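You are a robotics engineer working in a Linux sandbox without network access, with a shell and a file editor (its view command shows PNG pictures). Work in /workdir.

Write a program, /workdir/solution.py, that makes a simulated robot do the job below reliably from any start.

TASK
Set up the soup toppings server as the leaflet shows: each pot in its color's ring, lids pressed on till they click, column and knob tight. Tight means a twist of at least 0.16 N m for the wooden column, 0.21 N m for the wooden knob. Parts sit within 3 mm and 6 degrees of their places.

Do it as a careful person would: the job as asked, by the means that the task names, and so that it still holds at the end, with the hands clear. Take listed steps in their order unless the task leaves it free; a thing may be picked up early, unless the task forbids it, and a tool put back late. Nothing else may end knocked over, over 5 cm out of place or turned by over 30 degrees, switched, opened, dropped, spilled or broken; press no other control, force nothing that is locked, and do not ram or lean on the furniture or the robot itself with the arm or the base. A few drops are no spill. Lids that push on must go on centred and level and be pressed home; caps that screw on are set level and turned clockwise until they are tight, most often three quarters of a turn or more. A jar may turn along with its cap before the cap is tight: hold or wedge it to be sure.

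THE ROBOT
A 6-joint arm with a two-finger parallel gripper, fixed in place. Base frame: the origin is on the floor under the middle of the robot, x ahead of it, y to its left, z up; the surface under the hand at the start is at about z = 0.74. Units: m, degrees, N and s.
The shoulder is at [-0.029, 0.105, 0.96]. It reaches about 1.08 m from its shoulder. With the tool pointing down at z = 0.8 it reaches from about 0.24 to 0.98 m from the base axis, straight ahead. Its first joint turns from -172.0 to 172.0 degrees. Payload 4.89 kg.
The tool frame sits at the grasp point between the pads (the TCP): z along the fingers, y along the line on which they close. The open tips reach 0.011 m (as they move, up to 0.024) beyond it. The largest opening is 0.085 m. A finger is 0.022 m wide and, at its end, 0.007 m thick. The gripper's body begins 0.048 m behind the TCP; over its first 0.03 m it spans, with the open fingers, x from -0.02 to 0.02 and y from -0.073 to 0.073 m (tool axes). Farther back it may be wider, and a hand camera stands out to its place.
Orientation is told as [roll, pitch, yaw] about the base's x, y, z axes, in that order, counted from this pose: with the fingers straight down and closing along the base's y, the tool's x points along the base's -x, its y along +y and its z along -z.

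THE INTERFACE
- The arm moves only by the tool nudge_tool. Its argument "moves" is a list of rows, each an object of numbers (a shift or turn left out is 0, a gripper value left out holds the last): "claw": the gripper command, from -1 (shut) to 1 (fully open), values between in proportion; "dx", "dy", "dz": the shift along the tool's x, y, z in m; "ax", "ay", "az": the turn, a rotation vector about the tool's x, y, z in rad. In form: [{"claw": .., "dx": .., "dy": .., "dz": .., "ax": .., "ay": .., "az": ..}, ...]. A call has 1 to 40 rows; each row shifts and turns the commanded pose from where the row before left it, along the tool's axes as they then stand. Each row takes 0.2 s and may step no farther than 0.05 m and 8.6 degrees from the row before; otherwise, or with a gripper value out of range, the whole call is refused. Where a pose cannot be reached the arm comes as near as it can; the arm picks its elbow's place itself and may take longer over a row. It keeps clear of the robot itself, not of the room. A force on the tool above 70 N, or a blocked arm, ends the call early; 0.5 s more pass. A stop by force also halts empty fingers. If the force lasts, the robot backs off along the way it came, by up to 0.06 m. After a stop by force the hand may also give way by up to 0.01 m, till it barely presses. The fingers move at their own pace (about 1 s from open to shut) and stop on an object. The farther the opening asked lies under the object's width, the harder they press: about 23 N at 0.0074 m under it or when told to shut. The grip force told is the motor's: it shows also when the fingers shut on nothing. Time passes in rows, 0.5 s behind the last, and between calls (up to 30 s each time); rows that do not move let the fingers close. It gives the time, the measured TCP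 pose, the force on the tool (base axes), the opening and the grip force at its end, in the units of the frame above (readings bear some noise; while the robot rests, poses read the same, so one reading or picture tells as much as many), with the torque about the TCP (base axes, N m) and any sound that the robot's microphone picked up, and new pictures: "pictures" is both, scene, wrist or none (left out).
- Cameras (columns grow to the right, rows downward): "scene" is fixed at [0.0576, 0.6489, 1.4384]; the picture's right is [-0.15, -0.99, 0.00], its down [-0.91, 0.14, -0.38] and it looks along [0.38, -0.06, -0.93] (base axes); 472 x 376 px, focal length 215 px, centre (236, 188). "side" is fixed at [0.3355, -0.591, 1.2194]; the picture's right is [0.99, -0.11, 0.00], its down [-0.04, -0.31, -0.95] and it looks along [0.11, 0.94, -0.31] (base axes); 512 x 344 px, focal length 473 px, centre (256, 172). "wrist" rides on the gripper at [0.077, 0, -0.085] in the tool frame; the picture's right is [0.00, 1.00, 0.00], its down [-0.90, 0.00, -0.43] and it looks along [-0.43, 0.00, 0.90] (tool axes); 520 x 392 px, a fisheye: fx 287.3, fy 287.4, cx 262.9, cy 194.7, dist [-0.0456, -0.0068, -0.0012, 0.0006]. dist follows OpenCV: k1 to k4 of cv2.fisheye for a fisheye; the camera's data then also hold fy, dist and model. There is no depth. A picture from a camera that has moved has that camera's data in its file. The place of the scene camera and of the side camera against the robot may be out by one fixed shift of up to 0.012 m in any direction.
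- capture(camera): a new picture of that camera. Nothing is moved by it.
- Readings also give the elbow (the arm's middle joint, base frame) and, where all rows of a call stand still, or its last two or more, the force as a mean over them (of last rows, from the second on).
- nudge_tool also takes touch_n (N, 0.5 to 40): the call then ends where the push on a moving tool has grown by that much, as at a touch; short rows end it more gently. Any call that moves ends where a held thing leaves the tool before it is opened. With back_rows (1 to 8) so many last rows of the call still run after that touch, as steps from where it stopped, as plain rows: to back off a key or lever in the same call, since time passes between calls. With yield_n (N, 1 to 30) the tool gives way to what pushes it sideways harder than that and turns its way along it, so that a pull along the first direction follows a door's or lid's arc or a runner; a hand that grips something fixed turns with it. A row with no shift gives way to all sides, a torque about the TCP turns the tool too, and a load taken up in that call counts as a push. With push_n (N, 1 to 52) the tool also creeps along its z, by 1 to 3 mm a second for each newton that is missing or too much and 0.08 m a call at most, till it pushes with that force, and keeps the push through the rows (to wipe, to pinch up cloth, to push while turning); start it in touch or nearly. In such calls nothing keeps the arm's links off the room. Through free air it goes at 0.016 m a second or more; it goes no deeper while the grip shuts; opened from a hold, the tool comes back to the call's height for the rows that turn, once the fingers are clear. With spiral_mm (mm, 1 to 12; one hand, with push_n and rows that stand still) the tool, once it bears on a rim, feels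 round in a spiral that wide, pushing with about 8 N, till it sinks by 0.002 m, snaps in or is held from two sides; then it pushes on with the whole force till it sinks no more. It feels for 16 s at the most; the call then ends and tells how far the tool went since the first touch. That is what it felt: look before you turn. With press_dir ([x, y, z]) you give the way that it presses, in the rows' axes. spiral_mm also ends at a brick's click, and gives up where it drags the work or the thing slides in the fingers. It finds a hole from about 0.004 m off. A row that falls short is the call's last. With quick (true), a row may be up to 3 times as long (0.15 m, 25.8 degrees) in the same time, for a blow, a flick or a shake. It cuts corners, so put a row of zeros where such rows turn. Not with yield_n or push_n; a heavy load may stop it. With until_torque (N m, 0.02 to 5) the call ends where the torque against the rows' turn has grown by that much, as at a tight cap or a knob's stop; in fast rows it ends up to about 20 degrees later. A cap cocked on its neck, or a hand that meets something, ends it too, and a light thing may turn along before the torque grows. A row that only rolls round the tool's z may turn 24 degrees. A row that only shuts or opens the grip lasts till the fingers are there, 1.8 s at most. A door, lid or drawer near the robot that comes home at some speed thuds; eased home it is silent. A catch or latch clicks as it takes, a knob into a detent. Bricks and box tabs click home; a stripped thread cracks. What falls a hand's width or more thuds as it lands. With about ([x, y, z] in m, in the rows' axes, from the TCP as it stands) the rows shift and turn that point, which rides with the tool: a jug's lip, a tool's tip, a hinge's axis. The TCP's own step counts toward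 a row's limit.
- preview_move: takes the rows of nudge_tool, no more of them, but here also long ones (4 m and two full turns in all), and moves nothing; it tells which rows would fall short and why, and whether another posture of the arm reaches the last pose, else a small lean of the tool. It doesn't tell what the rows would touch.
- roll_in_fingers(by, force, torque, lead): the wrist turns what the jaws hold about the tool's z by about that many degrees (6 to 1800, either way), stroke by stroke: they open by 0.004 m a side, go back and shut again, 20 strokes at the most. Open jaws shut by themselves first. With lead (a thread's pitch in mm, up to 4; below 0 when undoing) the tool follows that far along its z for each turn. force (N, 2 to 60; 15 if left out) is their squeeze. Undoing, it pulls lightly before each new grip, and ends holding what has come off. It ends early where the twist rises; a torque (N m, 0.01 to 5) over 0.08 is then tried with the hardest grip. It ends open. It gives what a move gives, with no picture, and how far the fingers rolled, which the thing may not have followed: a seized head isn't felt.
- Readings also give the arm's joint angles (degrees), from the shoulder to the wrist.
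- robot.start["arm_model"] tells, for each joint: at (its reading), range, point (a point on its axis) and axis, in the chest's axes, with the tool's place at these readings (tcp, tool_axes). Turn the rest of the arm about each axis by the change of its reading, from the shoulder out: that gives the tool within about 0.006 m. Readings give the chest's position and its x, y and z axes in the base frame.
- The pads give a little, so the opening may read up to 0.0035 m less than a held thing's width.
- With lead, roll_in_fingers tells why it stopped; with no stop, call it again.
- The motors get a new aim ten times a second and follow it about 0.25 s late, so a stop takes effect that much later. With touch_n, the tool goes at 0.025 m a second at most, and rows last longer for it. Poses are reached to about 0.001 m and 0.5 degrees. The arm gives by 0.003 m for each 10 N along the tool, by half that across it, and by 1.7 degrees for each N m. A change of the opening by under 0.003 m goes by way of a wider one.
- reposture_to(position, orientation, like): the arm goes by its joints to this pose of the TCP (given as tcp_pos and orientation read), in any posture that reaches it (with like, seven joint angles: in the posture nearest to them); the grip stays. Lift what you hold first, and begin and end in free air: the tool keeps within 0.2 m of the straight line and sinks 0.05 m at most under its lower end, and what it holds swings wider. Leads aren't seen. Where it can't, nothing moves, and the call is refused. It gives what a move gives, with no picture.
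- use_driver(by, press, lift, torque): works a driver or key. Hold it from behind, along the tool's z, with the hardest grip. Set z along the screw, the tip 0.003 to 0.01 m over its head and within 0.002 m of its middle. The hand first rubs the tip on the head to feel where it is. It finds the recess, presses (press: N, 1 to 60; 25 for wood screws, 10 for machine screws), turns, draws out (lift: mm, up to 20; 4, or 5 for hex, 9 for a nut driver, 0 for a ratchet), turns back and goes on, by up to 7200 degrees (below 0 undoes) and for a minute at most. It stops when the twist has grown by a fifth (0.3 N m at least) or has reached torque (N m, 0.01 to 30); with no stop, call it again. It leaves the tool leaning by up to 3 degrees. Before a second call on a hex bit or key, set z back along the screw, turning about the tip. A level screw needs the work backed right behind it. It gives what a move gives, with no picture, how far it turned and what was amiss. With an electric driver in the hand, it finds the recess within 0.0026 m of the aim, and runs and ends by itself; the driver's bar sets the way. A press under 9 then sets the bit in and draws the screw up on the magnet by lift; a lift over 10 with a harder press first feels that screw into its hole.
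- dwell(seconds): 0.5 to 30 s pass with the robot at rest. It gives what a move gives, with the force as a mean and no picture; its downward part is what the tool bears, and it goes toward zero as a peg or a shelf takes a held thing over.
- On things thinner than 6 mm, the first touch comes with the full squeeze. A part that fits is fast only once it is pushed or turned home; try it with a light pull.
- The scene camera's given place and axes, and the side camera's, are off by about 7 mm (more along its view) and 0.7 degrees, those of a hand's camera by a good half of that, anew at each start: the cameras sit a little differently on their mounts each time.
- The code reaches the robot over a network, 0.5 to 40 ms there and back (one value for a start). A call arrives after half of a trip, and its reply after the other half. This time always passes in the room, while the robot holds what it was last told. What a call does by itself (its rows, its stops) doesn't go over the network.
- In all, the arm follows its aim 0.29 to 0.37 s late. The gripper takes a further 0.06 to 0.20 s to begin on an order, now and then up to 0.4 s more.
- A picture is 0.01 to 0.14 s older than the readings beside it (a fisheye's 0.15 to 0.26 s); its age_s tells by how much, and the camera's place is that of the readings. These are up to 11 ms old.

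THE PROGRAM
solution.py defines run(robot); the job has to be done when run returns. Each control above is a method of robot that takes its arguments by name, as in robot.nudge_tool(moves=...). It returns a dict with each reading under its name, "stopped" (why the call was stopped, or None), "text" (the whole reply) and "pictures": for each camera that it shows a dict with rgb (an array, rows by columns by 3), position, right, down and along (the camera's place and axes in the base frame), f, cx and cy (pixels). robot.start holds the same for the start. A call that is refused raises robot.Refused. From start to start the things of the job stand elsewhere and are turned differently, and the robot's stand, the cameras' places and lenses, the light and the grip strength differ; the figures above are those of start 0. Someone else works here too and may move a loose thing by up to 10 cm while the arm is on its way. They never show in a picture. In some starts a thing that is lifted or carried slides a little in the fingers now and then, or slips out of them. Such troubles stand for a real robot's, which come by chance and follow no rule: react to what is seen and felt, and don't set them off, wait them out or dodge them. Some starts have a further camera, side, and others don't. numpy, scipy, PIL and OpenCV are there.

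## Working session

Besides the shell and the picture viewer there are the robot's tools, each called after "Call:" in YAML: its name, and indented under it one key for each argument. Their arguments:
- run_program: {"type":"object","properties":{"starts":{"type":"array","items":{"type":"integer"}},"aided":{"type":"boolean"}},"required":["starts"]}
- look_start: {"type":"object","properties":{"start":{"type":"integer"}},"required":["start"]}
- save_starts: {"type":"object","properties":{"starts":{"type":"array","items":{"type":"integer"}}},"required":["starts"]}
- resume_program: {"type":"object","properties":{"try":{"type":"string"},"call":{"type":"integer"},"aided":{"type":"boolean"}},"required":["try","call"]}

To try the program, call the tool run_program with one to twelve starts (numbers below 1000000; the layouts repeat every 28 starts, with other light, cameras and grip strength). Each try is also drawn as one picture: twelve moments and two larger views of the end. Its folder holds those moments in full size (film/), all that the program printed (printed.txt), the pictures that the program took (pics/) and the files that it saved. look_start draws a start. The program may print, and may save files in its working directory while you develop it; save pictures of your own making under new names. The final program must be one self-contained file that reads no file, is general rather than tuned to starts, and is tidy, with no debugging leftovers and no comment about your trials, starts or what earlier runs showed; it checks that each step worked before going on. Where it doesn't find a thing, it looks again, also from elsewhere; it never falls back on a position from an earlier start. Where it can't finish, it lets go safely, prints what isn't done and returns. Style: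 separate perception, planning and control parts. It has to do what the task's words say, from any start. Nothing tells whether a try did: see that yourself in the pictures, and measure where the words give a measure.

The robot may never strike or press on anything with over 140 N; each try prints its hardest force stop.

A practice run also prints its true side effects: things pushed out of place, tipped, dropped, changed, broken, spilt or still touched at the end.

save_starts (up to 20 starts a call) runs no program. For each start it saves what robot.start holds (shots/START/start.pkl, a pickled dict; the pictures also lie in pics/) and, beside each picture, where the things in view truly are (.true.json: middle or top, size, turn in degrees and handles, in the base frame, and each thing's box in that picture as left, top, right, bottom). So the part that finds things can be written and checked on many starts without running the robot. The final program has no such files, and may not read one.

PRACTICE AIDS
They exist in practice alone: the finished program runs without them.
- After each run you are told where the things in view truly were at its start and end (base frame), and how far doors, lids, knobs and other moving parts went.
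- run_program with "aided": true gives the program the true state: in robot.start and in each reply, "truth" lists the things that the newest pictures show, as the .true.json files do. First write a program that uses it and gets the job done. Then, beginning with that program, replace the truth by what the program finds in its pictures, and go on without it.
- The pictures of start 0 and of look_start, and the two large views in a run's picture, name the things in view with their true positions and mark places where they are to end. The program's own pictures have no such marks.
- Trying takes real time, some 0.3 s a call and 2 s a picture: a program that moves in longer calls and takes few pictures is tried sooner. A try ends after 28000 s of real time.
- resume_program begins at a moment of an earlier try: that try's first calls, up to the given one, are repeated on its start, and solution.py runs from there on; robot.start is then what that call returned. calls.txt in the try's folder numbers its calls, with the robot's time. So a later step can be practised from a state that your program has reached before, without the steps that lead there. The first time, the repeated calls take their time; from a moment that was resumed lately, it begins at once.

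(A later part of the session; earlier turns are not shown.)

```bash
cd /workdir; cat src/i_control.py src/k_lookout.py
```

```text
# ======================================================================================
# Control
# ======================================================================================

class Trouble(Exception):
    """A step did not work."""


class Dropped(Trouble):
    """The held part has left the fingers."""


class Arm:
    """Moves the tool, and keeps the newest readings."""

    MAX_ROWS = 40

    def __init__(self, robot):
        self.robot = robot
        self.kinematics = Kinematics(robot.start)
        self.reading = robot.start
        self.mount = np.eye(4)
        self.sounds = ""
        self.carrying = False

    @property
    def pose(self):
        axes = Rotation.from_euler("xyz", self.reading["orientation"], degrees=True).as_matrix()
        return frame(self.reading["tcp_pos"], axes) @ POINTING_DOWN

    @property
    def opening(self):
        return self.reading["gripper_width"]

    @property
    def snapped(self):
        """Whether a lid has clicked since the sounds were last cleared."""
        return "snap" in self.sounds

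    def call(self, name, **arguments):
        """Runs one control; returns why it was stopped, or None."""
        self.reading = getattr(self.robot, name)(**arguments)
        self.sounds += str(self.reading.get("heard") or "")
        if self.carrying and "left the tool" in (self.reading["stopped"] or ""):
            raise Dropped("the part slipped out of the fingers")
        return self.reading["stopped"]

    def run_rows(self, rows, **options):
        for first in range(0, len(rows), self.MAX_ROWS):
            if self.call("nudge_tool", moves=rows[first:first + self.MAX_ROWS], **options):
                break
        return self.reading["stopped"]

    def move(self, *targets, step=0.045, twist=8.0, opening=None, rest=1, **options):
        """Goes from the measured pose through the targets, pausing at each."""
        rows = []
        for start, target in zip((self.pose, *targets), targets):
            poses = self.kinematics.line(start, target, step, twist)
            for change in np.linalg.inv(poses[:-1]) @ poses[1:]:
                values = np.r_[place_of(change), Rotation.from_matrix(change[:3, :3]).as_rotvec()]
                rows.append(dict(zip(("dx", "dy", "dz", "ax", "ay", "az"), map(float, values))))
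            rows += [{} for _ in range(rest)]
        if opening is not None:
            rows[0]["claw"] = self.claw(opening)
        return self.run_rows(rows, **options)

    def slide(self, offset, step=0.002, **options):
        """Shifts the tool along the base's axes, on top of whatever it presses with."""
        count = int(np.ceil(np.linalg.norm(offset) / step + 1e-9))
        row = dict(zip(("dx", "dy", "dz"), map(float, self.pose[:3, :3].T @ offset / count)))
        return self.run_rows([dict(row) for _ in range(count)], **options)

    def settle(self, target, point=(0, 0, 0), within=0.0004, **options):
        """Goes to the target, and corrects till a point of the tool stands over its place."""
        stopped = self.move(target, step=0.01, **options)
        for _ in range(6):
            error = apply(target, point) - apply(self.pose, point)
            if stopped or (np.hypot(*error[:2]) < within and abs(error[2]) < 0.001):
                break
            stopped = self.slide(0.6 * error, **options)
        return stopped

    def roll(self, angle, pace=23.0, **options):
        """Rolls the tool about its z, by up to pace degrees a row; a positive angle screws in."""
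        count = int(np.ceil(abs(angle) / pace + 1e-9))
        return self.run_rows([{"az": float(np.radians(angle / count))} for _ in range(count)], **options)

    @staticmethod
    def claw(opening):
        return float(np.clip(2 * opening / FULL_OPENING - 1, -1, 1))

    def set_opening(self, opening):
        self.run_rows([{"claw": self.claw(opening)}])
        return self.opening

    def force(self):
        """The mean force on the tool at rest."""
        self.call("dwell", seconds=0.8)
        return np.array(self.reading.get("mean force", self.reading["force"]), float)

    def twist(self, count):
        """The mean of so many readings of the torque against screwing in, the newest reading first."""
        values = [self.reading["ft_torque"][2]]
        while len(values) < count:
            self.call("dwell", seconds=0.5)
            values.append(self.reading["ft_torque"][2])
        return float(np.mean(values))

    def view(self):
        """The hand camera's picture, once the arm has come to rest."""
        self.run_rows([{}], pictures="wrist")
        return View(self.reading["pictures"]["wrist"], self.pose, self.opening, self.mount)


# ======================================================================================
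# Task: looking round
# ======================================================================================

SURVEY_HEIGHT = 1.06
# Distance from the robot, and bearing from the server's.
SURVEY_STOPS = [(0.45, -14), (0.45, -44), (0.68, -46), (0.80, -32), (0.80, -15),
                (0.80, 15), (0.80, 32), (0.68, 46), (0.45, 44), (0.45, 14)]
# Yaw from the server's bearing, pitch, roll and distance.
CALIBRATION_STOPS = [(-110, 10, 0, 0.29), (-50, 25, 0, 0.25), (0, -10, 0, 0.27), (0, 10, 20, 0.28),
                     (50, 25, 0, 0.30), (110, 10, -15, 0.26)]
SEARCH_STOPS = [(-120, -5, 0, 0.32), (-60, -8, 0, 0.32), (0, 15, 0, 0.36), (0, -12, 0, 0.32),
                (60, -8, 0, 0.32), (120, -5, 0, 0.32)]


class Lookout:
    """Takes the hand, with its camera, from place to place, and keeps the scene up to date."""

    def __init__(self, arm):
        self.arm = arm
        self.scene = Scene(shift(*arm.pose[:2, 3], TABLE_GUESS + SLAB_HEIGHT))
        self.planner = Planner(arm.kinematics, self.scene)
        self.held = self.hold = None    # the part in the hand, and its pose in the tool frame

    def note_hold(self, part=None, hold=None):
        self.held, self.hold, self.arm.carrying = part, hold, part is not None

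    def bearing_of(self, point):
        return bearing(point - self.arm.kinematics.origin)

    def travel(self, goal, opening=None):
        """Goes to the goal by a clear way; the last leg starts afresh from the measured pose."""
        widest = max(self.arm.opening, opening or 0.0)
        corners = self.planner.route(self.arm.pose, goal, widest, self.held, self.hold)
        if corners is None:
            raise Trouble("no clear way for the hand")
        corners = [pose for pose, before in zip(corners, [self.arm.pose] + corners)
                   if not np.allclose(pose, before, atol=1e-4)] or [goal]
        stopped = len(corners) > 1 and self.arm.move(*corners[:-1], opening=opening)
        if stopped or self.arm.move(goal, step=0.035, opening=opening):
            raise Trouble(f"the hand was stopped on its way: {self.arm.reading['stopped']}")
        if self.held and self.arm.opening < 0.35 * HANDLING[self.held.kind].width:
            raise Dropped("the fingers are empty")

    def look_from(self, pose, opening=None):
        self.travel(pose, opening)
        return self.arm.view()

    def look_at(self, point, stops):
        """Views of the point; each stop is a yaw from its bearing, a pitch, a roll and a distance."""
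        opening, views = None if self.held else FULL_OPENING, []
        for yaw, pitch, roll, distance in stops:
            pose = self.planner.viewpoint(point, self.bearing_of(point) + yaw, distance, FULL_OPENING, pitch, roll)
            if pose is not None:
                views.append(self.look_from(pose, opening))
        return views

    def high_pose(self, distance, direction, yaw=0.0, height=SURVEY_HEIGHT):
        xy = (self.arm.kinematics.origin + distance * heading(direction))[:2]
        return tool_pose((*xy, height), direction + yaw)

    def sweep(self, yaw=0.0, height=SURVEY_HEIGHT):
        """Views of the whole table."""
        middle = self.bearing_of(place_of(self.scene.server))
        poses = [self.high_pose(distance, middle + aside, yaw, height) for distance, aside in SURVEY_STOPS]
        return [self.look_from(pose, FULL_OPENING) for pose in poses if self.planner.is_free(pose, FULL_OPENING)]

    def sweeps(self):
        """Ever new sets of views of the table, lower than the first and from other sides."""
        for yaw, height in ((35, 0.96), (-35, 0.98), (0, 0.93)):
            yield self.sweep(yaw, height)

    def spot_server(self, guess):
        """The server's rough pose, sought from high up: first where it is guessed, then farther round."""
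        for aside, distance in ((0, 0.5), (0, 0.62), (-30, 0.5), (30, 0.5), (60, 0.5), (-60, 0.5)):
            view = self.look_from(self.high_pose(distance, self.bearing_of(guess) + aside))
            pose, score = find_server(view, self.scene.table)
            if score > 0.15:
                return pose
        raise Trouble("the server is not to be seen")

    def survey(self):
        """Finds the server, the leaflet, the table's edges and the parts, and fits the hand camera's mount."""
        arm, scene = self.arm, self.scene
        guess, _ = find_server(View(arm.robot.start["pictures"]["scene"]), TABLE_GUESS)
        arm.move(raised(arm.pose, max(SURVEY_HEIGHT - arm.pose[2, 3], 0)), opening=FULL_OPENING)
        scene.server = self.spot_server(place_of(arm.pose if guess is None else guess))
        views = self.sweep()
        facing = self.bearing_of(place_of(scene.server))
        scene.leaflet = find_leaflet(views, scene.server, facing)
        scene.table_top = find_table_top(views, scene.leaflet)
        scene.server = fit_server(scene.server, showing(views, scene.server), ())
        views += self.look_at(place_of(scene.server), CALIBRATION_STOPS)
        scene.server, arm.mount = calibrate(scene.server, showing(views, scene.server))
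        for view in views:
            view.mount = arm.mount
        scene.leaflet = find_leaflet(views, scene.server, facing)
        self.add_parts(views)
        # An edge of the table or of a board can pass for a lying part, so one sweep is not enough to tell.
        scene.parts = [part for part in scene.parts if not part.lying]
        self.seek(set(COUNTS), views)

    def add_parts(self, views):
        """Looks in the views for the parts that are not yet known."""
        scene = self.scene
        plan = Plan(place_of(scene.server), 0.72)
        for kind, count in scene.missing().items():
            scene.parts += detect(kind, views, plan, scene, count)
            if kind == "pot":
                name_colours(scene)

    def seek(self, kinds, views=()):
        """Sweeps the table till all the parts of these kinds are known; returns whether they are."""
        sweeps = self.sweeps()
        while kinds & self.scene.missing().keys():
            more = next(sweeps, None)
            if more is None:
                return False
            self.add_parts([*views, *more])
        return True

    def need_all(self, kind):
        if not self.seek({kind}):
            raise Trouble(f"a {kind} is not to be seen")

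    def guesses(self, part, near):
        """Where a lost part may be: round the given place, then round the server, then on the whole table."""
        scene, server = self.scene, place_of(self.scene.server)
        for spot in [near, server][:1 + (flat_distance(near, server) > 0.05)]:
            views = self.look_at(np.r_[spot[:2], server[2]], SEARCH_STOPS)
            yield from whereabouts(part, views, Plan(spot, 0.28), scene)[:2]
            yield from perches(part, views, spot, scene)[:3]
        for views in self.sweeps():
            yield from whereabouts(part, views, Plan(server, 0.72), scene)[:3]

    def search(self, part, near):
        """Finds a part anew that is not where it was."""
        for guess in self.guesses(part, near):
            part.pose, part.views, part.strayed = guess.pose, guess.views, True
            part.in_holder, part.perched = guess.in_holder, guess.perched
            if self.confirm(part, self.close_views(part)) and is_at_rest(part, self.scene, part):
                return
        raise Trouble(f"the {part.name} is not to be seen")

    def close_views(self, part):
        """Views of the part from close by; of one that has fallen, from all round."""
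        if not (part.lying or part.perched):
            return self.look_at(part.middle, [(-45, -5, 0, 0.2), (30, -5, 0, 0.2)])
        lengthways = wrap(bearing(part.pose[:3, 2]) - self.bearing_of(part.middle), 180)
        yaws = sorted((wrap(lengthways + aside) for aside in (-40, 40, 180)), key=abs, reverse=True)
        return self.look_at(part.middle, [(yaw, -15, 0, 0.19) for yaw in yaws])

    def confirm(self, part, views):
        """Whether close views show the part about where it is thought to be; if so, it is measured in them."""
        seen = examine(part, views, self.scene) if views else None
        if seen is None:
            return False
        part.pose, part.views, part.match = seen.pose, seen.views, seen.match
        if part.kind == "pot" and not part.lying:
            part.pose, _ = read_label(part, part.views, self.scene.solids(part))
        if part.kind != "spoon":
            return True
        if part.in_holder:
            pose, match = read_bowl(part, views, play=0.0009)
            part.pose = frame(place_of(part.pose), pose[:3, :3])
        else:
            part.pose, match = measure_fallen_spoon(part, views, self.scene)
        print("INBOWL", round(match, 2))
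        if match > BOWL_MATCH or (part.in_holder and self.check_spoon(part)):
            return True
        self.scene.vacate(part)
        return False

    def check_spoon(self, spoon):
        """Whether pictures show the bowl where the spoon stands; if so, its pose is turned as they show it."""
        edgeways = wrap(yaw_of(spoon.pose) - self.bearing_of(spoon.middle), 180)
        for stops in ([(edgeways, 17), (edgeways, -8)], [(-45, -5), (30, -5)], [(-15, -15), (70, 5)]):
            views = self.look_at(apply(spoon.pose, BOWL.centre), [(yaw, pitch, 0, 0.17) for yaw, pitch in stops])
            pose, spoon.match = read_bowl(spoon, views, play=0.0027)
            print("BOWL", round(wrap(yaw_of(pose) - yaw_of(self.scene.server))), round(spoon.match, 2), np.round((place_of(pose) - place_of(spoon.pose)) * 1000, 1))
            if spoon.match > BOWL_MATCH:
                spoon.pose = frame(place_of(spoon.pose), pose[:3, :3])
                return True
        spoon.match = 0.0
        return False

    def check_server(self, view):
        """Whether the view shows the server where it was; if not, it is measured anew from several sides."""
        scene = self.scene

        def others():
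            return [solid for part in scene.parts if part.placed for solid in solids_of(part.body, part.pose)]

        if server_is_at(scene.server, [view], others() + solids_of(self.held.body, self.arm.pose @ self.hold)):
            return True
        for spot in (lambda _: scene.server, self.spot_server):
            scene.move_server(spot(place_of(scene.server)))
            views = self.look_at(place_of(scene.server), [(yaw, 5, 0, 0.34) for yaw in (-100, -35, 35, 100)])
            pose = fit_server(scene.server, views, others())
            if server_is_at(pose, views, others()):
                scene.move_server(pose)
                return False
        raise Trouble("the server is not to be seen")
```

```bash
cd /workdir; cat src/h_planner.py
```

```text
# ======================================================================================
# Planning: grips, view points and routes
# ======================================================================================

FULL_OPENING = 0.085
PAD_WIDTH = 0.022
WRIST_RADIUS = 0.065
HAND_CAMERA = np.array([0.077, 0.0, -0.085])
CLEAR_SIGHT = unit([-0.30, 0.0, 0.95])      # the hand camera's line of sight that the fingers hide least
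STANDOFF = 0.07                             # a grip is approached, and left, from this far along the tool
LIFT = 0.035                                # a part is first lifted straight up by this much
HOVER = 0.025                               # and is looked at this far over where it goes in
DRAG = 0.06                                 # a part that is hemmed in is drawn this far into the open
PITCHES = np.array([0, 8, -8, 16, -16, 24, -24, 32, -32, 40, -40, 50, -50])
LYING_PITCHES = np.array([32, -32, 40, -40, 48, -48, 56, -56, 64, -64, 72, -72, 80])
YAWS = np.arange(0, 360, 10)
TURNS = np.array([turn("z", yaw) for yaw in YAWS])


@dataclasses.dataclass
class Handling:
    """How a kind of part is held and set in its place."""
    width: float          # between the pads
    tips: float           # the fingertips' height over the part's foot
    entry: float          # how far over its seat the part meets its ring, rim, stud or socket
    play: float = 0.001   # how far off the middle it still goes in
    thread: float = 0.0   # how far over its seat its thread stops it
    tight: float = 0.0    # the twist (N m) at which it is tight
    spare: tuple = (0.014, 0.007)   # by how much the fingers may be wider than the part on their way to it

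    @property
    def release(self):
        return self.width + 0.007


HANDLING = {
    "pot": Handling(0.050, 0.027, 0.010),
    "lid": Handling(0.0586, 0.0015, 0.0078),
    "column": Handling(0.024, 0.076, 0.010, thread=0.004, tight=0.16),
    "dish": Handling(0.005, 0.0105, 0.016, spare=(0.011,)),
    "knob": Handling(0.028, 0.025, 0.012, thread=0.007, tight=0.21),
    "spoon": Handling(0.009, 0.058, 0.028, play=0.0022, spare=(0.023,)),
}


@dataclasses.dataclass
class Grip:
    tool: np.ndarray      # the tool's pose in the part's frame
    opening: float        # on the way to the part
    turn: np.ndarray      # how the part will be turned on its seat
    cost: float


def side_grip(kind, pitch, tips, lying=False):
    """The tool's pose in the part's frame with the pads on both sides of the part, leaning by pitch from its axis."""
    width, side = HANDLING[kind].width, np.sign(pitch)
    back = shift(z=-fingertip_reach(width))
    if lying:
        # The pads' lower corner reaches past the part's axis, but not down to the table.
        past = min(width / 2 - 0.0015, 0.008)
        return tool_pose((-side * past, 0, tips + 0.006), 0, pitch) @ shift(-side * PAD_WIDTH / 2) @ back
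    if kind == "spoon":
        return tool_pose(tips * UP, 0, pitch) @ back
    # Leaning pads meet a broad part near their lower corner.
    tips += 0.004 * abs(np.sin(np.radians(pitch)))
    return tool_pose(tips * UP, 0, pitch) @ shift(side * 0.007 * min(abs(pitch) / 15, 1)) @ back


def grip_table(takes, leaves):
    """Each style of grip at every yaw: the tool's poses in the part's frame and in the frame of its next place."""
    return TURNS @ np.array(takes)[:, None], TURNS @ np.array(leaves)[:, None]


@functools.cache
def standing_grips(kind, lying=False):
    """Grips that take the part as it stands or lies, and stand it upright."""
    handling = HANDLING[kind]
    if kind == "dish":
        wall = shift(0, -0.038, handling.tips) @ POINTING_DOWN @ turn("x", -38)
        styles = [wall @ turn("z", flip) @ shift(z=-fingertip_reach(handling.width)) for flip in (0, 180)]
    else:
        styles = [side_grip(kind, pitch, handling.tips, lying) for pitch in (LYING_PITCHES if lying else PITCHES)]
    return grip_table(styles, styles)


@functools.cache
def overturning_grips(kind):
    """Grips that take an upside-down part low at its side, and set it on its edge past its tipping point
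    or, if it is not flat, on its side."""
    shape, takes, leaves = SHAPES[kind], [], []
    tips = max(shape.height - HANDLING[kind].tips - 0.012, 0.0015)
    overturn = 110 if shape.height < shape.radius else 90
    for pitch in (54, 60, 66, 72):
        take, leave = shape.overturned @ side_grip(kind, pitch, tips), tool_pose((0, 0, 0), 0, pitch - overturn)
        hull = apply(leave @ inverse(take), shape.hull)
        takes.append(take)
        leaves.append(moved(leave, (shape.radius, 0, 0) - hull[np.argmin(hull[:, 2])]))
    return grip_table(takes, leaves)


@functools.cache
def laying_grips(kind):
    """Grips that take a long, lying part from above anywhere along its shaft, and lay it down again."""
    shape = SHAPES[kind]
    takes = [side_grip(kind, 90, tips, lying=True) @ turn("z", flip)
             for tips in np.arange(0.014, shape.outline[2, 1], 0.012) for flip in (0, 180)]
    laid = shift(z=HANDLING[kind].width / 2) @ lying_stance(shape, 0) @ turn("z", 180)
    return grip_table(takes, laid @ takes)


def grips_for(part, purpose):
    """The grips with which to "seat" the part on the server, or to "stand" or "lay" it on a clearing; or None."""
    if part.upside_down:
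        return overturning_grips(part.kind) if purpose == "stand" and part.kind != "dish" else None
    if purpose == "lay":
        return laying_grips(part.kind) if part.lying and not part.shape.stubby else None
    if part.kind == "spoon" and 60 < lean_of(part.pose) < 89.5:
        return None    # its slant is not known well enough to hit a socket
    if purpose == "seat" and HANDLING[part.kind].tight:
        return None if part.lying else [poses[:1] for poses in standing_grips(part.kind)]
    return standing_grips(part.kind, part.lying)


@functools.cache
def hand_spheres(opening):
    """Spheres (x, y, z, radius) in the tool frame that outline the hand."""
    half, tip = opening / 2, fingertip_reach(opening)
    finger = [(x, half + y, tip - z, 0.0) for x in (-0.011, -0.004, 0.004, 0.011)
              for y, z in ((0, 0), (0.007, 0), (0.014, 0.007), (0.014, 0.017), (0.015, 0.027), (0, 0.013), (0, 0.026))]
    knuckle = np.array([0, half + 0.0165, tip - 0.042, 0.0135])
    top = np.array([0, 0.0495 + 0.07 * opening, -0.065 - 0.3 * opening, 0.0135])
    finger += list(np.linspace(knuckle, top, 6)) + [(0, 0.4 * half + 0.008, -0.048, 0.019), (0, 0.035, -0.08, 0.028)]
    body = [(0, 0, -0.075, 0.028), (0, 0, -0.115, 0.043), (0, 0, -0.155, 0.048), (0, 0, -0.2, 0.055),
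            (0.082, 0, -0.098, 0.024), (0.055, 0, -0.117, 0.022), (-0.042, 0, -0.097, 0.02), (-0.042, 0, -0.115, 0.02)]
    return np.concatenate([finger, np.array(finger) * (1, -1, 1, 1), body])


@functools.cache
def fingertip_touches():
    """Tool poses, upright or leaning, at which the lowest edge of the shut fingertips lies at the origin."""
    poses = []
    for pitch, roll in ((0, 0), (20, 0), (-20, 0), (40, 0), (-40, 0), (0, 20), (0, -20), (0, 35), (0, -35)):
        pose = tool_pose((0, 0, 0), 0, pitch, roll)
        hand = apply(pose, hand_spheres(0)[:, :3])
        poses.append(moved(pose, -hand[hand[:, 2] < hand[:, 2].min() + 0.001].mean(axis=0)))
    return (TURNS[::2] @ np.array(poses)[:, None]).reshape(-1, 4, 4)


class Planner:
    """Chooses tool poses and ways that the arm reaches and that keep clear of the scene."""

    MARGIN = 0.015
    OVER_LOOSE_THINGS = 0.045

    def __init__(self, kinematics, scene):
        self.kinematics, self.scene = kinematics, scene

    def clearance(self, poses, opening, part=None, hold=None, floor=0.0):
        """For each pose, how near the hand comes to anything but the part; with hold, the part is in the hand."""
        poses = np.asarray(poses)
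        spheres = hand_spheres(round(opening, 3))
        if hold is not None:
            spheres = np.r_[spheres, np.c_[apply(hold, part.shape.hull), np.zeros(len(part.shape.hull))]]
        wrist = self.kinematics.wrist(poses)
        forearm = [wrist[2] + length * unit((self.kinematics.origin - wrist[2]) * (1, 1, 0)) for length in (0.08, 0.16)]
        hand = spheres[:, :3] @ poses[:, :3, :3].transpose(0, 2, 1) + poses[:, None, :3, 3]
        points = np.concatenate([hand, np.stack([*wrist, *forearm], axis=1)], axis=1)
        radii = np.r_[spheres[:, 3], [WRIST_RADIUS] * 5]
        height = (points[..., 2] - radii - np.where(radii > 0, BOARD, 0)).min(axis=1) - self.scene.table - floor
        # The table's height is known well, so the fingertips may come much nearer to it.
        gap = height if floor else height * 10
        room = np.minimum(self.scene.leaflet_distance(points), self.scene.edge_distance(points) + WALL_GAP)
        gap = np.minimum(gap, (room - radii).min(axis=1))
        low_wrist = wrist[0][:, 2] < self.scene.table + 0.25
        for shape, where in self.scene.solids(part):
            reach = np.where(low_wrist, 0.45, 0.2) + shape.radius + shape.height
            near = np.linalg.norm(poses[:, :3, 3] - place_of(where), axis=1) < reach
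            distances = shape.distance(apply(inverse(where), points[near])) - radii
            gap[near] = np.minimum(gap[near], distances.min(axis=1, initial=np.inf))
        return gap

    def is_free(self, pose, opening):
        return self.kinematics.reaches(pose) and self.clearance([pose], opening, floor=0.03)[0] > self.MARGIN

    def _costs(self, tools, usable, part, openings, rise):
        """The cost of each tool pose at the part, with the way along the tool and straight up by rise."""
        tools, costs = tools.reshape(-1, 4, 4), np.full(usable.size, np.inf)
        ways = np.array([tools @ shift(z=-back) for back in (0, 0.012, 0.03, STANDOFF)])
        lifts = np.array([raised(tools, height) for height in (0, rise / 2, rise)])
        chosen = usable.ravel() & self.kinematics.reaches(np.r_[ways, lifts]).all(axis=0)
        if chosen.any():
            gaps = [self.clearance(poses[:, chosen].reshape(-1, 4, 4), opening, part).reshape(len(poses), -1)
                    for poses, opening in zip((ways, lifts), openings)]
            gap = np.concatenate(gaps).min(axis=0)
            lean = np.degrees(np.arccos(np.clip(-tools[chosen, 2, 2], -1, 1)))
            costs[chosen] = np.where(gap > 0.001, 8 * np.clip(1 - gap / 0.011, 0, 1) ** 2 + (lean / 20) ** 2, np.inf)
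        return costs.reshape(usable.shape)

    def _pick_costs(self, part, tools):
        """The cost of taking the part with each of these grips, for each opening of the fingers."""
        handling, picks = HANDLING[part.kind], part.pose @ tools
        usable = np.ones(tools.shape[:2], bool)
        if part.kind == "spoon":
            # Steep fingers must have the bowl flat between them.
            usable = (np.abs(tools[..., 2, 2]) < 0.87) | (YAWS % 180 == 0)
        if part.lying:
            hand = hand_spheres(round(handling.width + handling.spare[-1], 3))
            usable &= (picks[..., 2, :3] @ hand[:, :3].T).min(axis=-1) + picks[..., 2, 3] > part.lowest
        costs = [self._costs(picks, usable, part, (handling.width + spare, handling.width), LIFT) + 1.5 * i
                 for i, spare in enumerate(handling.spare)]
        return np.array(costs) + (12 * np.abs(picks[..., 2, 1]) if part.kind != "dish" else 0)

    def choose_grip(self, part, seat, present, shunned=(), purpose="seat"):
        """The best grip that takes the part from where it is to the seat; None if there is none.

        shunned are the tool poses at which the fingers have failed to close on it.
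        """
        handling, grips, on_server = HANDLING[part.kind], grips_for(part, purpose), purpose == "seat"
        if grips is None:
            return None
        tools, leaves = grips
        picks, places, options = part.pose @ tools, seat @ leaves, self._pick_costs(part, tools)
        pick = options.min(axis=0) + np.abs(self.kinematics.roll(picks) - self.kinematics.roll(present)) / 300
        tips = (0, 0, fingertip_reach(handling.width), 1)
        for tool in shunned:
            near = np.linalg.norm((picks - tool) @ tips, axis=-1) < 0.02
            pick += 20 * (near & (np.abs(picks[..., :3, 1] @ tool[:3, 1]) > 0.85))
        place = self._costs(places, np.ones(pick.shape, bool), part, (handling.release, handling.width),
                            handling.entry + HOVER)
        if purpose == "lay":
            # It is to lie so that it can be stood up from there.
            laid = [dataclasses.replace(part, pose=pose) for pose in places[0] @ inverse(tools[0, 0])]
            place += [min(self._pick_costs(p, standing_grips(part.kind, True)[0]).min(), 50) for p in laid]
        if on_server and handling.tight:
            place += (self.kinematics.roll(places) + self.kinematics.roll_limit) / 100
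        turned = YAWS[None, :] - YAWS[:, None]
        total = pick[:, :, None] + place[:, None, :]
        total += np.abs(self.kinematics.roll(picks)[:, :, None] - self.kinematics.roll(places)[:, None, :]) / 300
        if on_server and part.kind == "pot":
            total += 2.5 * (turned != 0)
        if on_server and part.kind == "spoon":
            total += 3 * (turned != 0) + 7 * (turned % 180 != 0)
        style, i, j = np.unravel_index(np.argmin(total), total.shape)
        if not np.isfinite(total[style, i, j]):
            return None
        opening = handling.width + handling.spare[np.argmin(options[:, style, i])]
        return Grip(tools[style, i], opening, leaves[style, j] @ inverse(tools[style, i]), float(total[style, i, j]))

    def choose_turn(self, part, hold, place):
        """How the held part is best turned to be stood on the place; None if the hand cannot get there."""
        handling = HANDLING[part.kind]
        tools = (place @ TURNS @ inverse(hold))[None]
        costs = self._costs(tools, np.ones((1, len(YAWS)), bool), part, (handling.release, handling.width), HOVER)[0]
        return TURNS[np.argmin(costs)] if np.isfinite(costs).any() else None

    def choose_drag(self, part, futile):
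        """A tool pose with the shut fingertips on the part's middle, and the way along which they can draw it
        into the open; or None. futile are the ways that have not moved it."""
        skin, shares = apply(part.pose, part.shape.skin(0.004)), np.linspace(0, 1, 5)
        top = skin[np.linalg.norm((skin - part.middle)[:, :2], axis=1) < 0.01, 2].max(initial=part.lowest)
        tools = shift(*part.middle[:2], top + 0.002) @ fingertip_touches()

        def cost(way):
            gaps = self.scene.distance(skin + shares[:, None, None] * way, part)
            far = abs(flat_distance(part.middle + way, self.kinematics.origin) - 0.58)
            tried = sum(angle_between(way, other) < 50 for other in futile)
            brink = self.scene.edge_distance(part.middle + way, front=True) < 0.08
            return (300 * np.mean(gaps == 0) - 300 * np.minimum(gaps.min(axis=1), 0.04).mean()
                    + 30 * far + 20 * tried + 100 * brink)

        options = []
        for way in sorted((DRAG * heading(yaw) for yaw in YAWS[::2]), key=cost)[:4]:
            costs = [self._costs(frame(share * way) @ tools, np.ones(len(tools), bool), part, (0, 0), LIFT)
                     for share in shares[::2]]
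            costs = np.max(costs, axis=0) + np.abs(self.kinematics.roll(tools)) / 300
            options.append((costs.min() + cost(way), tools[np.argmin(costs)], way))
        best, tool, way = min(options, key=lambda option: option[0])
        return (tool, way) if np.isfinite(best) else None

    def roll_room(self, part, tool, angle):
        """By how much of the angle the hand can roll round the part from this pose, with its fingers open."""
        steps = np.linspace(0, angle, int(abs(angle) / 5) + 2)
        poses = np.array([tool @ turn("z", step) for step in steps])
        fine = np.abs(self.kinematics.roll(tool) + steps) <= self.kinematics.roll_limit
        fine &= self.clearance(poses, HANDLING[part.kind].release, part) > 0.002
        return float(steps[max(np.cumprod(fine).sum() - 1, 0)])

    def choose_stroke(self, part, angle):
        """An upright tool pose on the part from which the hand rolls by as much of the angle as it can."""
        tools = part.pose @ standing_grips(part.kind)[0][0]
        tools = tools[self.kinematics.reaches(tools)]
        rooms = np.abs([self.roll_room(part, tool, angle) for tool in tools])
        gaps = self.clearance(tools, HANDLING[part.kind].release, part)
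        return tools[np.argmax(rooms + 500 * np.minimum(gaps, 0.01))]

    def choose_clearing(self, part, purpose="stand"):
        """A free, level place within easy reach where a part can be set down; a spoon stands in an empty holder."""
        def room(pose):
            return min(flat_distance(place_of(pose), place_of(where)) - shape.radius
                       for shape, where in self.scene.solids(part) if where is not pose)

        def merit(pose):
            return min(room(pose), 0.12) - 0.3 * abs(flat_distance(place_of(pose), self.kinematics.origin) - 0.58)

        places = self.scene.holders if (part.kind, purpose) == ("spoon", "stand") else self.scene.clearings
        size = part.shape.height / 2 if purpose == "lay" else part.shape.radius
        return max((pose for pose in places if room(pose) > size + 0.004), key=merit,
                   default=shift(*part.middle[:2], part.lowest))

    def viewpoint(self, point, yaw, distance, opening, pitch=0.0, roll=0.0):
        """A free tool pose from which the camera sees the point, as much like the wish as can be; or None."""
        changes = itertools.product((0, -15, 15, -30, 30, -50, 50), (0, -15, 15, -30), (0, 0.04, 0.08, 0.14))
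        for aside, lean, farther in sorted(changes, key=lambda c: abs(c[0]) / 15 + abs(c[1]) / 10 + c[2] / 0.03):
            tool = tool_pose((0, 0, 0), yaw + aside, pitch + lean, roll)
            tool = moved(tool, point - apply(tool, HAND_CAMERA + (distance + farther) * CLEAR_SIGHT))
            if self.is_free(tool, opening):
                return tool
        return None

    def beside(self, tool, opening, present):
        """A free pose for a second look at what lies under the tool; or None."""
        poses = [tool @ shift(x, y, -back) for x, y in ((0, 0.07), (0, -0.07), (-0.05, 0), (0.06, 0))
                 for back in (0.04, 0.08)]
        poses[:4] = sorted(poses[:4], key=lambda pose: round(flat_distance(place_of(pose), place_of(present)), 1))
        return next((pose for pose in poses if self.is_free(pose, opening)), None)

    def route(self, start, goal, opening, part=None, hold=None):
        """The corners of a clear way from start to goal, no higher than it must be; None if there is none."""
        kinematics = self.kinematics

        def least(a, b, floor=0.0):
            poses = kinematics.line(a, b, 0.012, 8.0)
            if (kinematics.spare(poses[1:-1]) < 0.004).any():
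                return -np.inf
            return self.clearance(poses, opening, part, hold, floor).min()

        ends = np.minimum(self.clearance([start, goal], opening, part, hold), self.MARGIN) - 0.002
        if flat_distance(place_of(start), place_of(goal)) < 0.1 and least(start, goal) >= ends.min():
            return [goal]
        if least(start, goal, self.OVER_LOOSE_THINGS) >= 2 * self.MARGIN:
            return [goal]
        heights = max(start[2, 3], goal[2, 3]) + np.arange(0, 0.36, 0.02)
        for needed, height in itertools.product((ends, np.minimum(ends, 0.002)), heights):
            first, last = (kinematics.drawn_in(raised(pose, height - pose[2, 3])) for pose in (start, goal))
            if least(start, first) < needed[0] or least(last, goal) < needed[1]:
                continue
            line = kinematics.line(first, last, 0.012, 8.0)
            for bend in (0, 0.12, -0.12):
                corners = [first, kinematics.drawn_in(line[len(line) // 2], bend), last] if bend else [first, last]
                if all(least(a, b, self.OVER_LOOSE_THINGS) >= self.MARGIN for a, b in zip(corners, corners[1:])):
                    return corners + [goal]
        return None
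```

```bash
cd /workdir; cat src/d_camera.py; grep -n "^def \|^class " src/e_find.py src/f_fallen.py; cat t_z2.py; cat dev.py
```

```text
# ======================================================================================
# Perception: cameras and edge fitting
# ======================================================================================

class View:
    """One picture with its camera. For the hand camera, mount corrects the camera's given pose."""

    def __init__(self, picture, tool=None, opening=None, mount=None):
        self.rgb = np.asarray(picture["rgb"])
        self.image = cv2.GaussianBlur(self.rgb.astype(np.float32), (0, 0), 0.6)
        axes = np.array([picture["right"], picture["down"], picture["along"]], float).T
        self.given = frame(picture["position"], Rotation.from_matrix(axes).as_matrix())
        self.mount = np.eye(4) if mount is None else mount
        self.focal = np.array([picture["f"], picture.get("fy", picture["f"])], float)
        self.centre = np.array([picture["cx"], picture["cy"]], float)
        self.dist = picture["dist"] if picture.get("model") == "fisheye" else None
        self.tool, self.opening = tool, opening

    def free(self):
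        """The pixels that show the room, not the gripper or the lens's rim."""
        rows, cols = self.rgb.shape[:2]
        pixels = np.mgrid[:rows:4, :cols:4][::-1].transpose(1, 2, 0) + 1.5
        free = self.in_picture(pixels, 2) & ~self.behind_gripper(self.eye + self.rays(pixels))
        free = cv2.erode(free.astype(np.float32), np.ones((3, 3)))
        return cv2.resize(free, (cols, rows), interpolation=cv2.INTER_NEAREST)

    def masked(self, solids):
        """This view without the pixels that the solids cover."""
        view = copy.copy(self)
        view.free = self.free.copy()
        for shape, pose in solids:
            pixels = self.project(apply(pose, shape.hull))
            if self.in_picture(pixels).any():
                cv2.fillConvexPoly(view.free, cv2.convexHull(pixels.astype(np.int32)), 0)
        return view

    def from_tool(self):
        """This view with the tool's frame in place of the base frame."""
        view = copy.copy(self)
        view.given, view.tool = inverse(self.tool) @ self.given, np.eye(4)
        return view

    @property
    def pose(self):
        return self.given @ self.mount

    @property
    def eye(self):
        return place_of(self.pose)

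    def _bend(self, theta):
        square = theta * theta
        k = self.dist
        return 1 + square * (k[0] + square * (k[1] + square * (k[2] + square * k[3])))

    def project(self, points):
        q = apply(inverse(self.pose), points)
        if self.dist is None:
            scale = 1 / np.maximum(q[..., 2], 1e-3)
        else:
            r = np.maximum(np.hypot(q[..., 0], q[..., 1]), 1e-9)
            theta = np.minimum(np.arctan2(r, q[..., 2]), 1.6)
            scale = theta * self._bend(theta) / r
        return self.centre + self.focal * q[..., :2] * scale[..., None]

    def rays(self, pixels):
        xy = (np.asarray(pixels, float) - self.centre) / self.focal
        if self.dist is None:
            depth = np.ones(xy.shape[:-1])
        else:
            bent = np.maximum(np.linalg.norm(xy, axis=-1), 1e-9)
            theta = bent
            for _ in range(8):
                theta = bent / self._bend(theta)
            depth = bent / np.tan(theta)
        return unit(np.concatenate([xy, depth[..., None]], axis=-1)) @ self.pose[:3, :3].T

    def on_level(self, pixels, z):
        """Where the pixels' rays meet the level plane at height z."""
        rays = self.rays(pixels)
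        return self.eye + rays * ((z - self.eye[2]) / np.minimum(rays[..., 2:], -1e-3))

    def in_picture(self, pixels, margin=4):
        rows, cols = self.rgb.shape[:2]
        inside = ((pixels >= margin) & (pixels <= (cols - 1 - margin, rows - 1 - margin))).all(axis=-1)
        if self.dist is not None:
            inside &= np.linalg.norm(pixels - self.centre, axis=-1) < 0.98 * self.focal[0] - margin
        return inside

    def behind_gripper(self, points):
        """Which points the gripper hides."""
        hidden = np.zeros(points.shape[:-1], bool)
        if self.tool is None:
            return hidden
        to_tool = inverse(self.tool)
        eye = apply(to_tool, self.eye)
        spans = apply(to_tool, points) - eye
        spans = np.where(np.abs(spans) < 1e-9, 1e-9, spans)
        for low, high in gripper_boxes(self.opening):
            a, b = (low - eye) / spans, (high - eye) / spans
            enter, leave = np.minimum(a, b).max(axis=-1), np.maximum(a, b).min(axis=-1)
            hidden |= (enter < leave) & (enter < 1) & (leave > 0)
        return hidden

    def shows(self, points, margin=4):
        return self.in_picture(self.project(points), margin) & ~self.behind_gripper(points)

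    def sample(self, pixels, image=None):
        """The picture's values at any array of pixel positions."""
        image = self.image if image is None else image
        flat = pixels.reshape(-1, 2).astype(np.float32)
        grid = np.zeros((len(flat) // 1024 + 1, 1024, 2), np.float32)
        grid.reshape(-1, 2)[:len(flat)] = flat
        values = cv2.remap(image, grid, None, cv2.INTER_LINEAR, borderMode=cv2.BORDER_REPLICATE)
        return values.reshape((-1,) + image.shape[2:])[:len(flat)].reshape(pixels.shape[:-1] + image.shape[2:])


def visible_edges(body, pose, view, others=(), spacing=0.002):
    """The edge points of a body (shapes with their poses in it) that the view shows, with tangents."""
    solids = solids_of(body, pose)
    points, tangents, outward = [], [], []
    for shape, where in solids:
        p, t, n = shape.edges(apply(inverse(where), view.eye), spacing)
        points.append(apply(where, p))
        tangents.append(t @ where[:3, :3].T)
        outward.append(n @ where[:3, :3].T)
    points, tangents, outward = map(np.concatenate, (points, tangents, outward))
    keep = view.shows(points)
    lifted = points + 0.0005 * outward
    for shape, where in solids + list(others):
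        back = inverse(where)
        keep[keep] = ~shape.hides(apply(back, lifted[keep]), apply(back, view.eye))
    return points[keep], tangents[keep]


class EdgeProbe:
    """The colour edges that cross the normals of a body's projected outline in one view."""

    STEP = 0.5

    def __init__(self, view, points, tangents, reach, contrast):
        self.view, self.points = view, points
        pixels = view.project(points)
        course = unit(view.project(points + 1e-4 * tangents) - pixels)
        normals = course[:, ::-1] * (1, -1)
        # Pixels that an edge moves along its normal for each metre that its point moves.
        self.gain = np.stack([np.sum((view.project(points + 1e-4 * axis) - pixels) * normals, axis=1)
                              for axis in np.eye(3)], axis=1) / 1e-4
        self.steps = np.arange(-reach, reach + self.STEP / 2, self.STEP)
        wide = np.arange(-reach - 1, reach + 1 + self.STEP / 2, self.STEP)
        line = pixels[:, None] + wide[None, :, None] * normals[:, None]
        left, middle, right = (view.sample(line + side * course[:, None]) for side in (-1.2, 0, 1.2))
        mean = (left + middle + right) / 3
        light = np.sqrt(np.clip(mean[:, 1:-1].mean(axis=2), 30, None) / 120)
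        across = np.linalg.norm(mean[:, 2:] - mean[:, :-2], axis=2) / light
        askew = np.linalg.norm(right - left, axis=2)[:, 1:-1] / 2.4 / light
        a, b, c = across[:, :-2], across[:, 1:-1], across[:, 2:]
        peak = (b >= a) & (b > c)
        self.offsets = self.steps + self.STEP * np.where(peak, (a - c) / np.minimum(a - 2 * b + c, -1e-6) / 2, 0)
        clear = np.maximum(b - 1.5 * askew[:, 1:-1], 0)
        self.strength = np.where(peak, clear ** 2 / (clear ** 2 + contrast ** 2), 0)
        self.strength *= np.sqrt(b / np.maximum(b.max(axis=1, keepdims=True), 1e-6)) * 0.5 + 0.5

    def pull(self, offsets, blur):
        """Toward which offset each point is drawn from its present one, and how firmly."""
        weights = self.strength * np.exp(-0.5 * ((self.offsets - offsets[:, None]) / blur) ** 2)
        total = weights.sum(axis=1)
        return (weights * self.offsets).sum(axis=1) / (total + 1e-9), total / (total + 0.25)

    def support(self, offsets, blur):
        """The mean edge strength for each row of candidate offsets."""
        kernel = np.exp(-0.5 * ((self.offsets[:, None] - self.steps[None, :, None]) / blur) ** 2)
        table = (kernel * self.strength[:, None]).max(axis=2)
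        index = np.round((offsets - self.steps[0]) / self.STEP).astype(int)
        inside = (index >= 0) & (index < len(self.steps))
        return (table[np.arange(len(table)), np.clip(index, 0, len(self.steps) - 1)] * inside).sum(axis=-1)


def nudged(pose, change):
    """The pose shifted by change[:3] and turned about its origin by the rotation vector change[3:]."""
    return frame(place_of(pose) + change[:3], Rotation.from_rotvec(change[3:]).as_matrix() @ pose[:3, :3])


def edge_probes(body, pose, views, reach, others=(), contrast=10.0, spacing=0.002):
    probes = []
    for view in views:
        points, tangents = visible_edges(body, pose, view, others, spacing)
        if len(points) > 3:
            probes.append(EdgeProbe(view, points, tangents, reach, contrast))
    return probes


def edge_score(body, pose, views, blur=0.9, **options):
    """The share of the body's outline that lies on edges of the pictures."""
    probes = edge_probes(body, pose, views, np.ceil(2 * blur + 1), **options)
    total = sum(len(p.points) for p in probes)
    return sum(p.support(np.zeros(len(p.points)), blur) for p in probes) / max(total, 30)


def fit_edges(body, pose, views, spread, blurs=(2.5, 1.5, 1.0, 0.7), mount_spread=None, prior=None, **options):
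    """Moves the body onto the pictures' edges; returns its pose.

    spread is how far the pose may be from the prior: x, y, z in metres, then the turns about them
    in degrees. With mount_spread (metres, degrees) the views' camera mount is fitted too.
    """
    sigma = np.r_[spread[:3], np.radians(spread[3:])]
    if mount_spread is not None:
        sigma = np.r_[sigma, [mount_spread[0]] * 3, [np.radians(mount_spread[1])] * 3]
    stiffness = 1 / np.maximum(sigma, 1e-7) ** 2
    prior = pose if prior is None else prior
    for blur in blurs:
        probes = edge_probes(body, pose, views, np.ceil(2.5 * blur + 1), **options)
        if not probes:
            break
        jacobians = []
        for p in probes:
            columns = [p.gain, np.cross(p.points - place_of(pose), p.gain)]
            if mount_spread is not None:
                axes = p.view.given[:3, :3]
                columns += [-p.gain @ axes, -np.cross(p.points - p.view.eye, p.gain) @ axes]
            jacobians.append(np.hstack(columns))
        away = np.r_[place_of(pose) - place_of(prior), Rotation.from_matrix(pose[:3, :3] @ prior[:3, :3].T).as_rotvec()]
        if mount_spread is not None:
            mount = views[0].mount
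            away = np.r_[away, place_of(mount), Rotation.from_matrix(mount[:3, :3]).as_rotvec()]
        change = np.zeros(len(sigma))
        for _ in range(10):
            normal, right = np.diag(stiffness), -stiffness * away
            for p, jacobian in zip(probes, jacobians):
                target, weight = p.pull(jacobian @ change, blur)
                weighted = jacobian.T * weight / (2.0 + blur ** 2)
                normal, right = normal + weighted @ jacobian, right + weighted @ target
            change = np.linalg.solve(normal, right)
        pose = nudged(pose, change[:6])
        if mount_spread is not None:
            mount = nudged(views[0].mount, change[6:])
            for view in views:
                view.mount = mount
    return pose


def slide_search(body, pose, views, span, step=0.001, axes=np.eye(3)[:2], blur=1.2, **options):
    """The body's pose after the best shift along the given axes, each by up to span."""
    nearest = min(np.linalg.norm(view.eye - place_of(pose)) / view.focal[0] for view in views)
    probes = edge_probes(body, pose, views, np.ceil(1.5 * span / nearest + 2), **options)
    ticks = np.arange(-span, span + step / 2, step)
    shifts = np.array(list(itertools.product(ticks, repeat=len(axes)))) @ axes
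    if not probes:
        return pose
    score = sum(p.support(shifts @ p.gain.T, blur) for p in probes)
    return moved(pose, shifts[np.argmax(score)])

src/e_find.py:7:def ramp(values, low, high):
src/e_find.py:11:def to_hsv(rgb):
src/e_find.py:17:def chroma(rgb):
src/e_find.py:23:def paleness(rgb):
src/e_find.py:28:def tint(rgb, colour):
src/e_find.py:35:def wood_colour(view):
src/e_find.py:42:def relative_levels(view):
src/e_find.py:47:def vividness(view):
src/e_find.py:54:def plainness(view):
src/e_find.py:58:def whiteness(view):
src/e_find.py:62:def darkness(view):
src/e_find.py:69:def dark_wood(view):
src/e_find.py:76:def greyness(view):
src/e_find.py:83:def woodiness(view):
src/e_find.py:88:def edge_directions(image, faint):
src/e_find.py:95:class Plan:
src/e_find.py:170:def ring_tints(pose, view):
src/e_find.py:177:def find_server(view, table):
src/e_find.py:195:def showing(views, server):
src/e_find.py:200:def fit_server(server, views, others):
src/e_find.py:206:def calibrate(server, views):
src/e_find.py:214:def server_is_at(server, views, others):
src/e_find.py:222:def fit_border(views, images, pose, marks, stages):
src/e_find.py:247:def find_leaflet(views, server, facing):
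src/e_find.py:258:def find_table_top(views, leaflet):
src/e_find.py:270:class Look:
src/e_find.py:299:def free_cells(kind, views, plan, scene, without):
src/e_find.py:311:def spot_standing(kind, views, plan, table, allowed, count):
src/e_find.py:330:def spot_lying(kind, views, plan, table, allowed, count):
src/e_find.py:347:def best_views(part, views, count=5):
src/e_find.py:353:def neighbours(part, solids, reach=0.13):
src/e_find.py:358:def fit_options(part, others):
src/e_find.py:363:def blurs_for(part, views, reach=0.004):
src/e_find.py:369:def measure_standing(part, views, others, level_enough):
src/e_find.py:390:def measure_lying(part, views, others):
src/e_find.py:402:def measure_perched(part, views, others):
src/e_find.py:412:def roughness(pose, views, others):
src/e_find.py:426:def is_at_rest(part, scene, without):
src/e_find.py:436:def measure(part, views, scene, without, level_enough=1.0):
src/e_find.py:460:def pot_side(pose, view, heights, others):
src/e_find.py:471:def pot_tints(part, others):
src/e_find.py:481:def has_colour_of(guess, part, scene):
src/e_find.py:490:def read_label(part, views, others):
src/e_find.py:507:def is_credible(part, scene, without=None):
src/e_find.py:515:def candidates(kind, views, plan, scene, count, lying, without=None):
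src/e_find.py:529:def distinct(parts):
src/e_find.py:536:def detect(kind, views, plan, scene, count):
src/e_find.py:547:def whereabouts(part, views, plan, scene):
src/e_find.py:554:def name_colours(scene):
src/e_find.py:567:def read_bowl(part, views, play):
src/e_find.py:587:def measure_fallen_spoon(spoon, views, scene):
src/e_find.py:604:def match_of(part, views, others):
src/e_find.py:608:def examine(part, views, scene):
src/e_find.py:624:def measure_hold(part, hold, view):
src/e_find.py:657:def measure_seated(part, seat, views, others, rise=0.002):
src/f_fallen.py:7:class Landing:
src/f_fallen.py:68:def evenly(values, count):
src/f_fallen.py:73:def outlines(shape):
src/f_fallen.py:84:def strange_edges(view, solids):
src/f_fallen.py:92:def outline_votes(shape, middles, axes, view, edges):
src/f_fallen.py:106:def spot_fallen(part, views, centre, scene, count):
src/f_fallen.py:132:def perches(part, views, centre, scene):
from dev import *
def real(run,n,opening):
    s=run.split('start')[1]; fs=sorted(glob.glob(f'runs/027_start{s}/*spoonhold.pkl')); part,hold,v0,sc,T=load(fs[-1])
    pic=json.load(open(f'runs/{run}/pics/{n}_wrist.json')); pic['rgb']=cv2.imread(f'runs/{run}/pics/{n}_wrist.png')[:,:,::-1].copy()
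    v=View(pic,None,opening,v0.mount); v.tool=v.given@inverse(inverse(v0.tool)@v0.given)
    return v
CASES=[('026_start52',768),('026_start52',868),('026_start52',978),('026_start64',688),('026_start64',731),('026_start64',776),('026_start51',641)]
if __name__=='__main__':
  HANDLE=Shape([(0, 0), (4.4, 0), (4.4, 66), (2, 68), (2, 84), (0,84)], rims=[1,2], sides=[1,3])
  body=body_of(HANDLE); ims=[]
  for run,n in CASES:
    v=real(run,n,0.005); views=[v.from_tool()]; hold=inverse(side_grip('spoon',0,0.058))
    pinch=shift(z=0.016)
    opts=dict(spacing=0.0012,contrast=10.)
    res=[]
    for slid in np.arange(0,0.046,0.003):
        st=[pinch@turn('x',sag)@turn('y',p)@inverse(pinch)@shift(z=slid)@hold for p in range(-12,13,2) for sag in (-2,0,2)]
        st.sort(key=lambda p:-edge_score(body,p,views,blur=2.5,**opts))
        ps=[fit_edges(body,p,views,(0.001,0.001,0.0003,1,1,0),(2,1.2,0.8),**opts) for p in st[:3]]
        res.append(max(((edge_score(body,p,views,**opts),slid,p) for p in ps),key=lambda r:r[0]))
    print(run,n,np.round([r[0] for r in res],2)); m,slid,p=max(res,key=lambda r:r[0]); print('   ',slid,np.round(place_of(p)*1000,1))
    ims.append(overlay(views[0],[(body,p)],3)[360:900,640:940])
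  mont(ims,'v/v1.png',7)
from sol import *
import pickle, json, glob
from mont import mont
R0=np.diag([-1.,1,-1])
def toolpose(r): return frame(r['tcp_pos'],Rotation.from_euler('xyz',r['orientation'],degrees=True).as_matrix()@R0)
def mkview(r,mount=None): return View(r['pictures']['wrist'],toolpose(r),r['gripper_width'],mount)
def overlay(view,items,scale=3,size=None,others=(),centre=None):
    im=cv2.resize(view.rgb[:,:,::-1],None,fx=scale,fy=scale,interpolation=cv2.INTER_CUBIC)
    allp=[]
    for body,pose in items:
        p,_=visible_edges(body,pose,view,others,0.002)
        uv=(view.project(p)+0.5)*scale-0.5; allp.append(uv)
        for u in uv: cv2.circle(im,(int(u[0]*16),int(u[1]*16)),10,(255,255,0),-1,cv2.LINE_AA,4)
    if size:
        allp=np.concatenate(allp)
        c=(allp.min(0)+allp.max(0))/2 if len(allp) else (view.project(place_of(items[0][1]))*scale)
        if centre is not None: c=view.project(np.array(centre,float))*scale
        M=np.float32([[1,0,int(size/2-c[0])],[0,1,int(size/2-c[1])]])
        im=cv2.warpAffine(im,M,(size,size))
    return im
def fit_dims(make,x0,views,sig,blurs=(2,1.5,1,0.7,0.7),**kw):
    """make(x)->(body,pose). dims through numeric derivative of unfiltered edge points"""
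    x=np.array(x0,float);sig=np.array(sig,float)
    for blur in blurs:
        N=np.diag(1/sig**2);data=[]
        body,pose=make(x)
        for v in views:
            p,t=visible_edges(body,pose,v,(),0.0015)
            if len(p)<4: continue
            pr=EdgeProbe(v,p,t,np.ceil(2.5*blur+1),kw.get('contrast',10))
            def allpts(b,po):
                return np.concatenate([apply(po@l,s.edges(apply(inverse(po@l),v.eye),0.0015)[0]) for s,l in b if s.rims or s.sides])
            from scipy.spatial import cKDTree
            J=[]
            for i in range(len(x)):
                y=x.copy();y[i]+=1e-3;q=allpts(*make(y));_,j=cKDTree(q).query(p)
                J.append(np.clip(np.sum((q[j]-p)*pr.gain,1)/1e-3,-10,10))
            data.append((pr,np.array(J).T))
        ch=np.zeros(len(x))
        for _ in range(15):
            A=N.copy();b=-(x-x0)/sig**2
            for pr,J in data:
                t,w=pr.pull(J@ch,blur);A+=(J.T*w)@J/2;b+=(J.T*w)@t/2
            ch=np.linalg.solve(A,b)
        x=x+ch
    return x,np.sqrt(np.diag(np.linalg.inv(A)))
def truth(s):
    th={}
    for c in ['scene','side','wrist']:
        for t in json.load(open(f'shots/{s%28}/pics/000_{c}.true.json'))['things']: th[(t['name'],tuple(t['centre']))]=t
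    return list(th.values())
SURV=[1,2,3,4,5,6,7,8,9,10,11,12,15,16,19,21]
def survey(s,mount=None):
    log=pickle.load(open(glob.glob(f'runs/01[12]_start{s}/log.pkl')[0],'rb'))
    return [mkview(d,mount) for n,k,d in log if d.get('pictures')]
def tpose(t):
    return shift(*t['centre'])@turn('z',t['yaw'])
def tserver(s):
    t=[t for t in truth(s) if 'server' in t['name']][0]
    return shift(*t['centre'][:2],.762)@turn('z',t['yaw'])
def mstr(m): return f"{np.round(m[:3,3]*1000,1)} {np.round(np.degrees(Rotation.from_matrix(m[:3,:3]).as_rotvec()),2)}"
np.set_printoptions(suppress=True,linewidth=200,precision=4)
def unpack(x):
    if isinstance(x,list): return [unpack(y) for y in x]
    if isinstance(x,tuple) and x and isinstance(x[0],str):
        if x[0]=='view':
            v=View.__new__(View);v.__dict__.update(x[2]);v.rgb=cv2.imdecode(x[1],1);v.image=cv2.GaussianBlur(v.rgb.astype(np.float32),(0,0),0.6);return v
        if x[0]=='part': return Part(**{k:unpack(v) for k,v in x[1].items()})
        if x[0]=='scene': return Scene(x[1],x[2],unpack(x[3]),*x[4:])
    return x
def load(pattern):
    return unpack(pickle.load(open(sorted(glob.glob(pattern))[0],'rb')))
```

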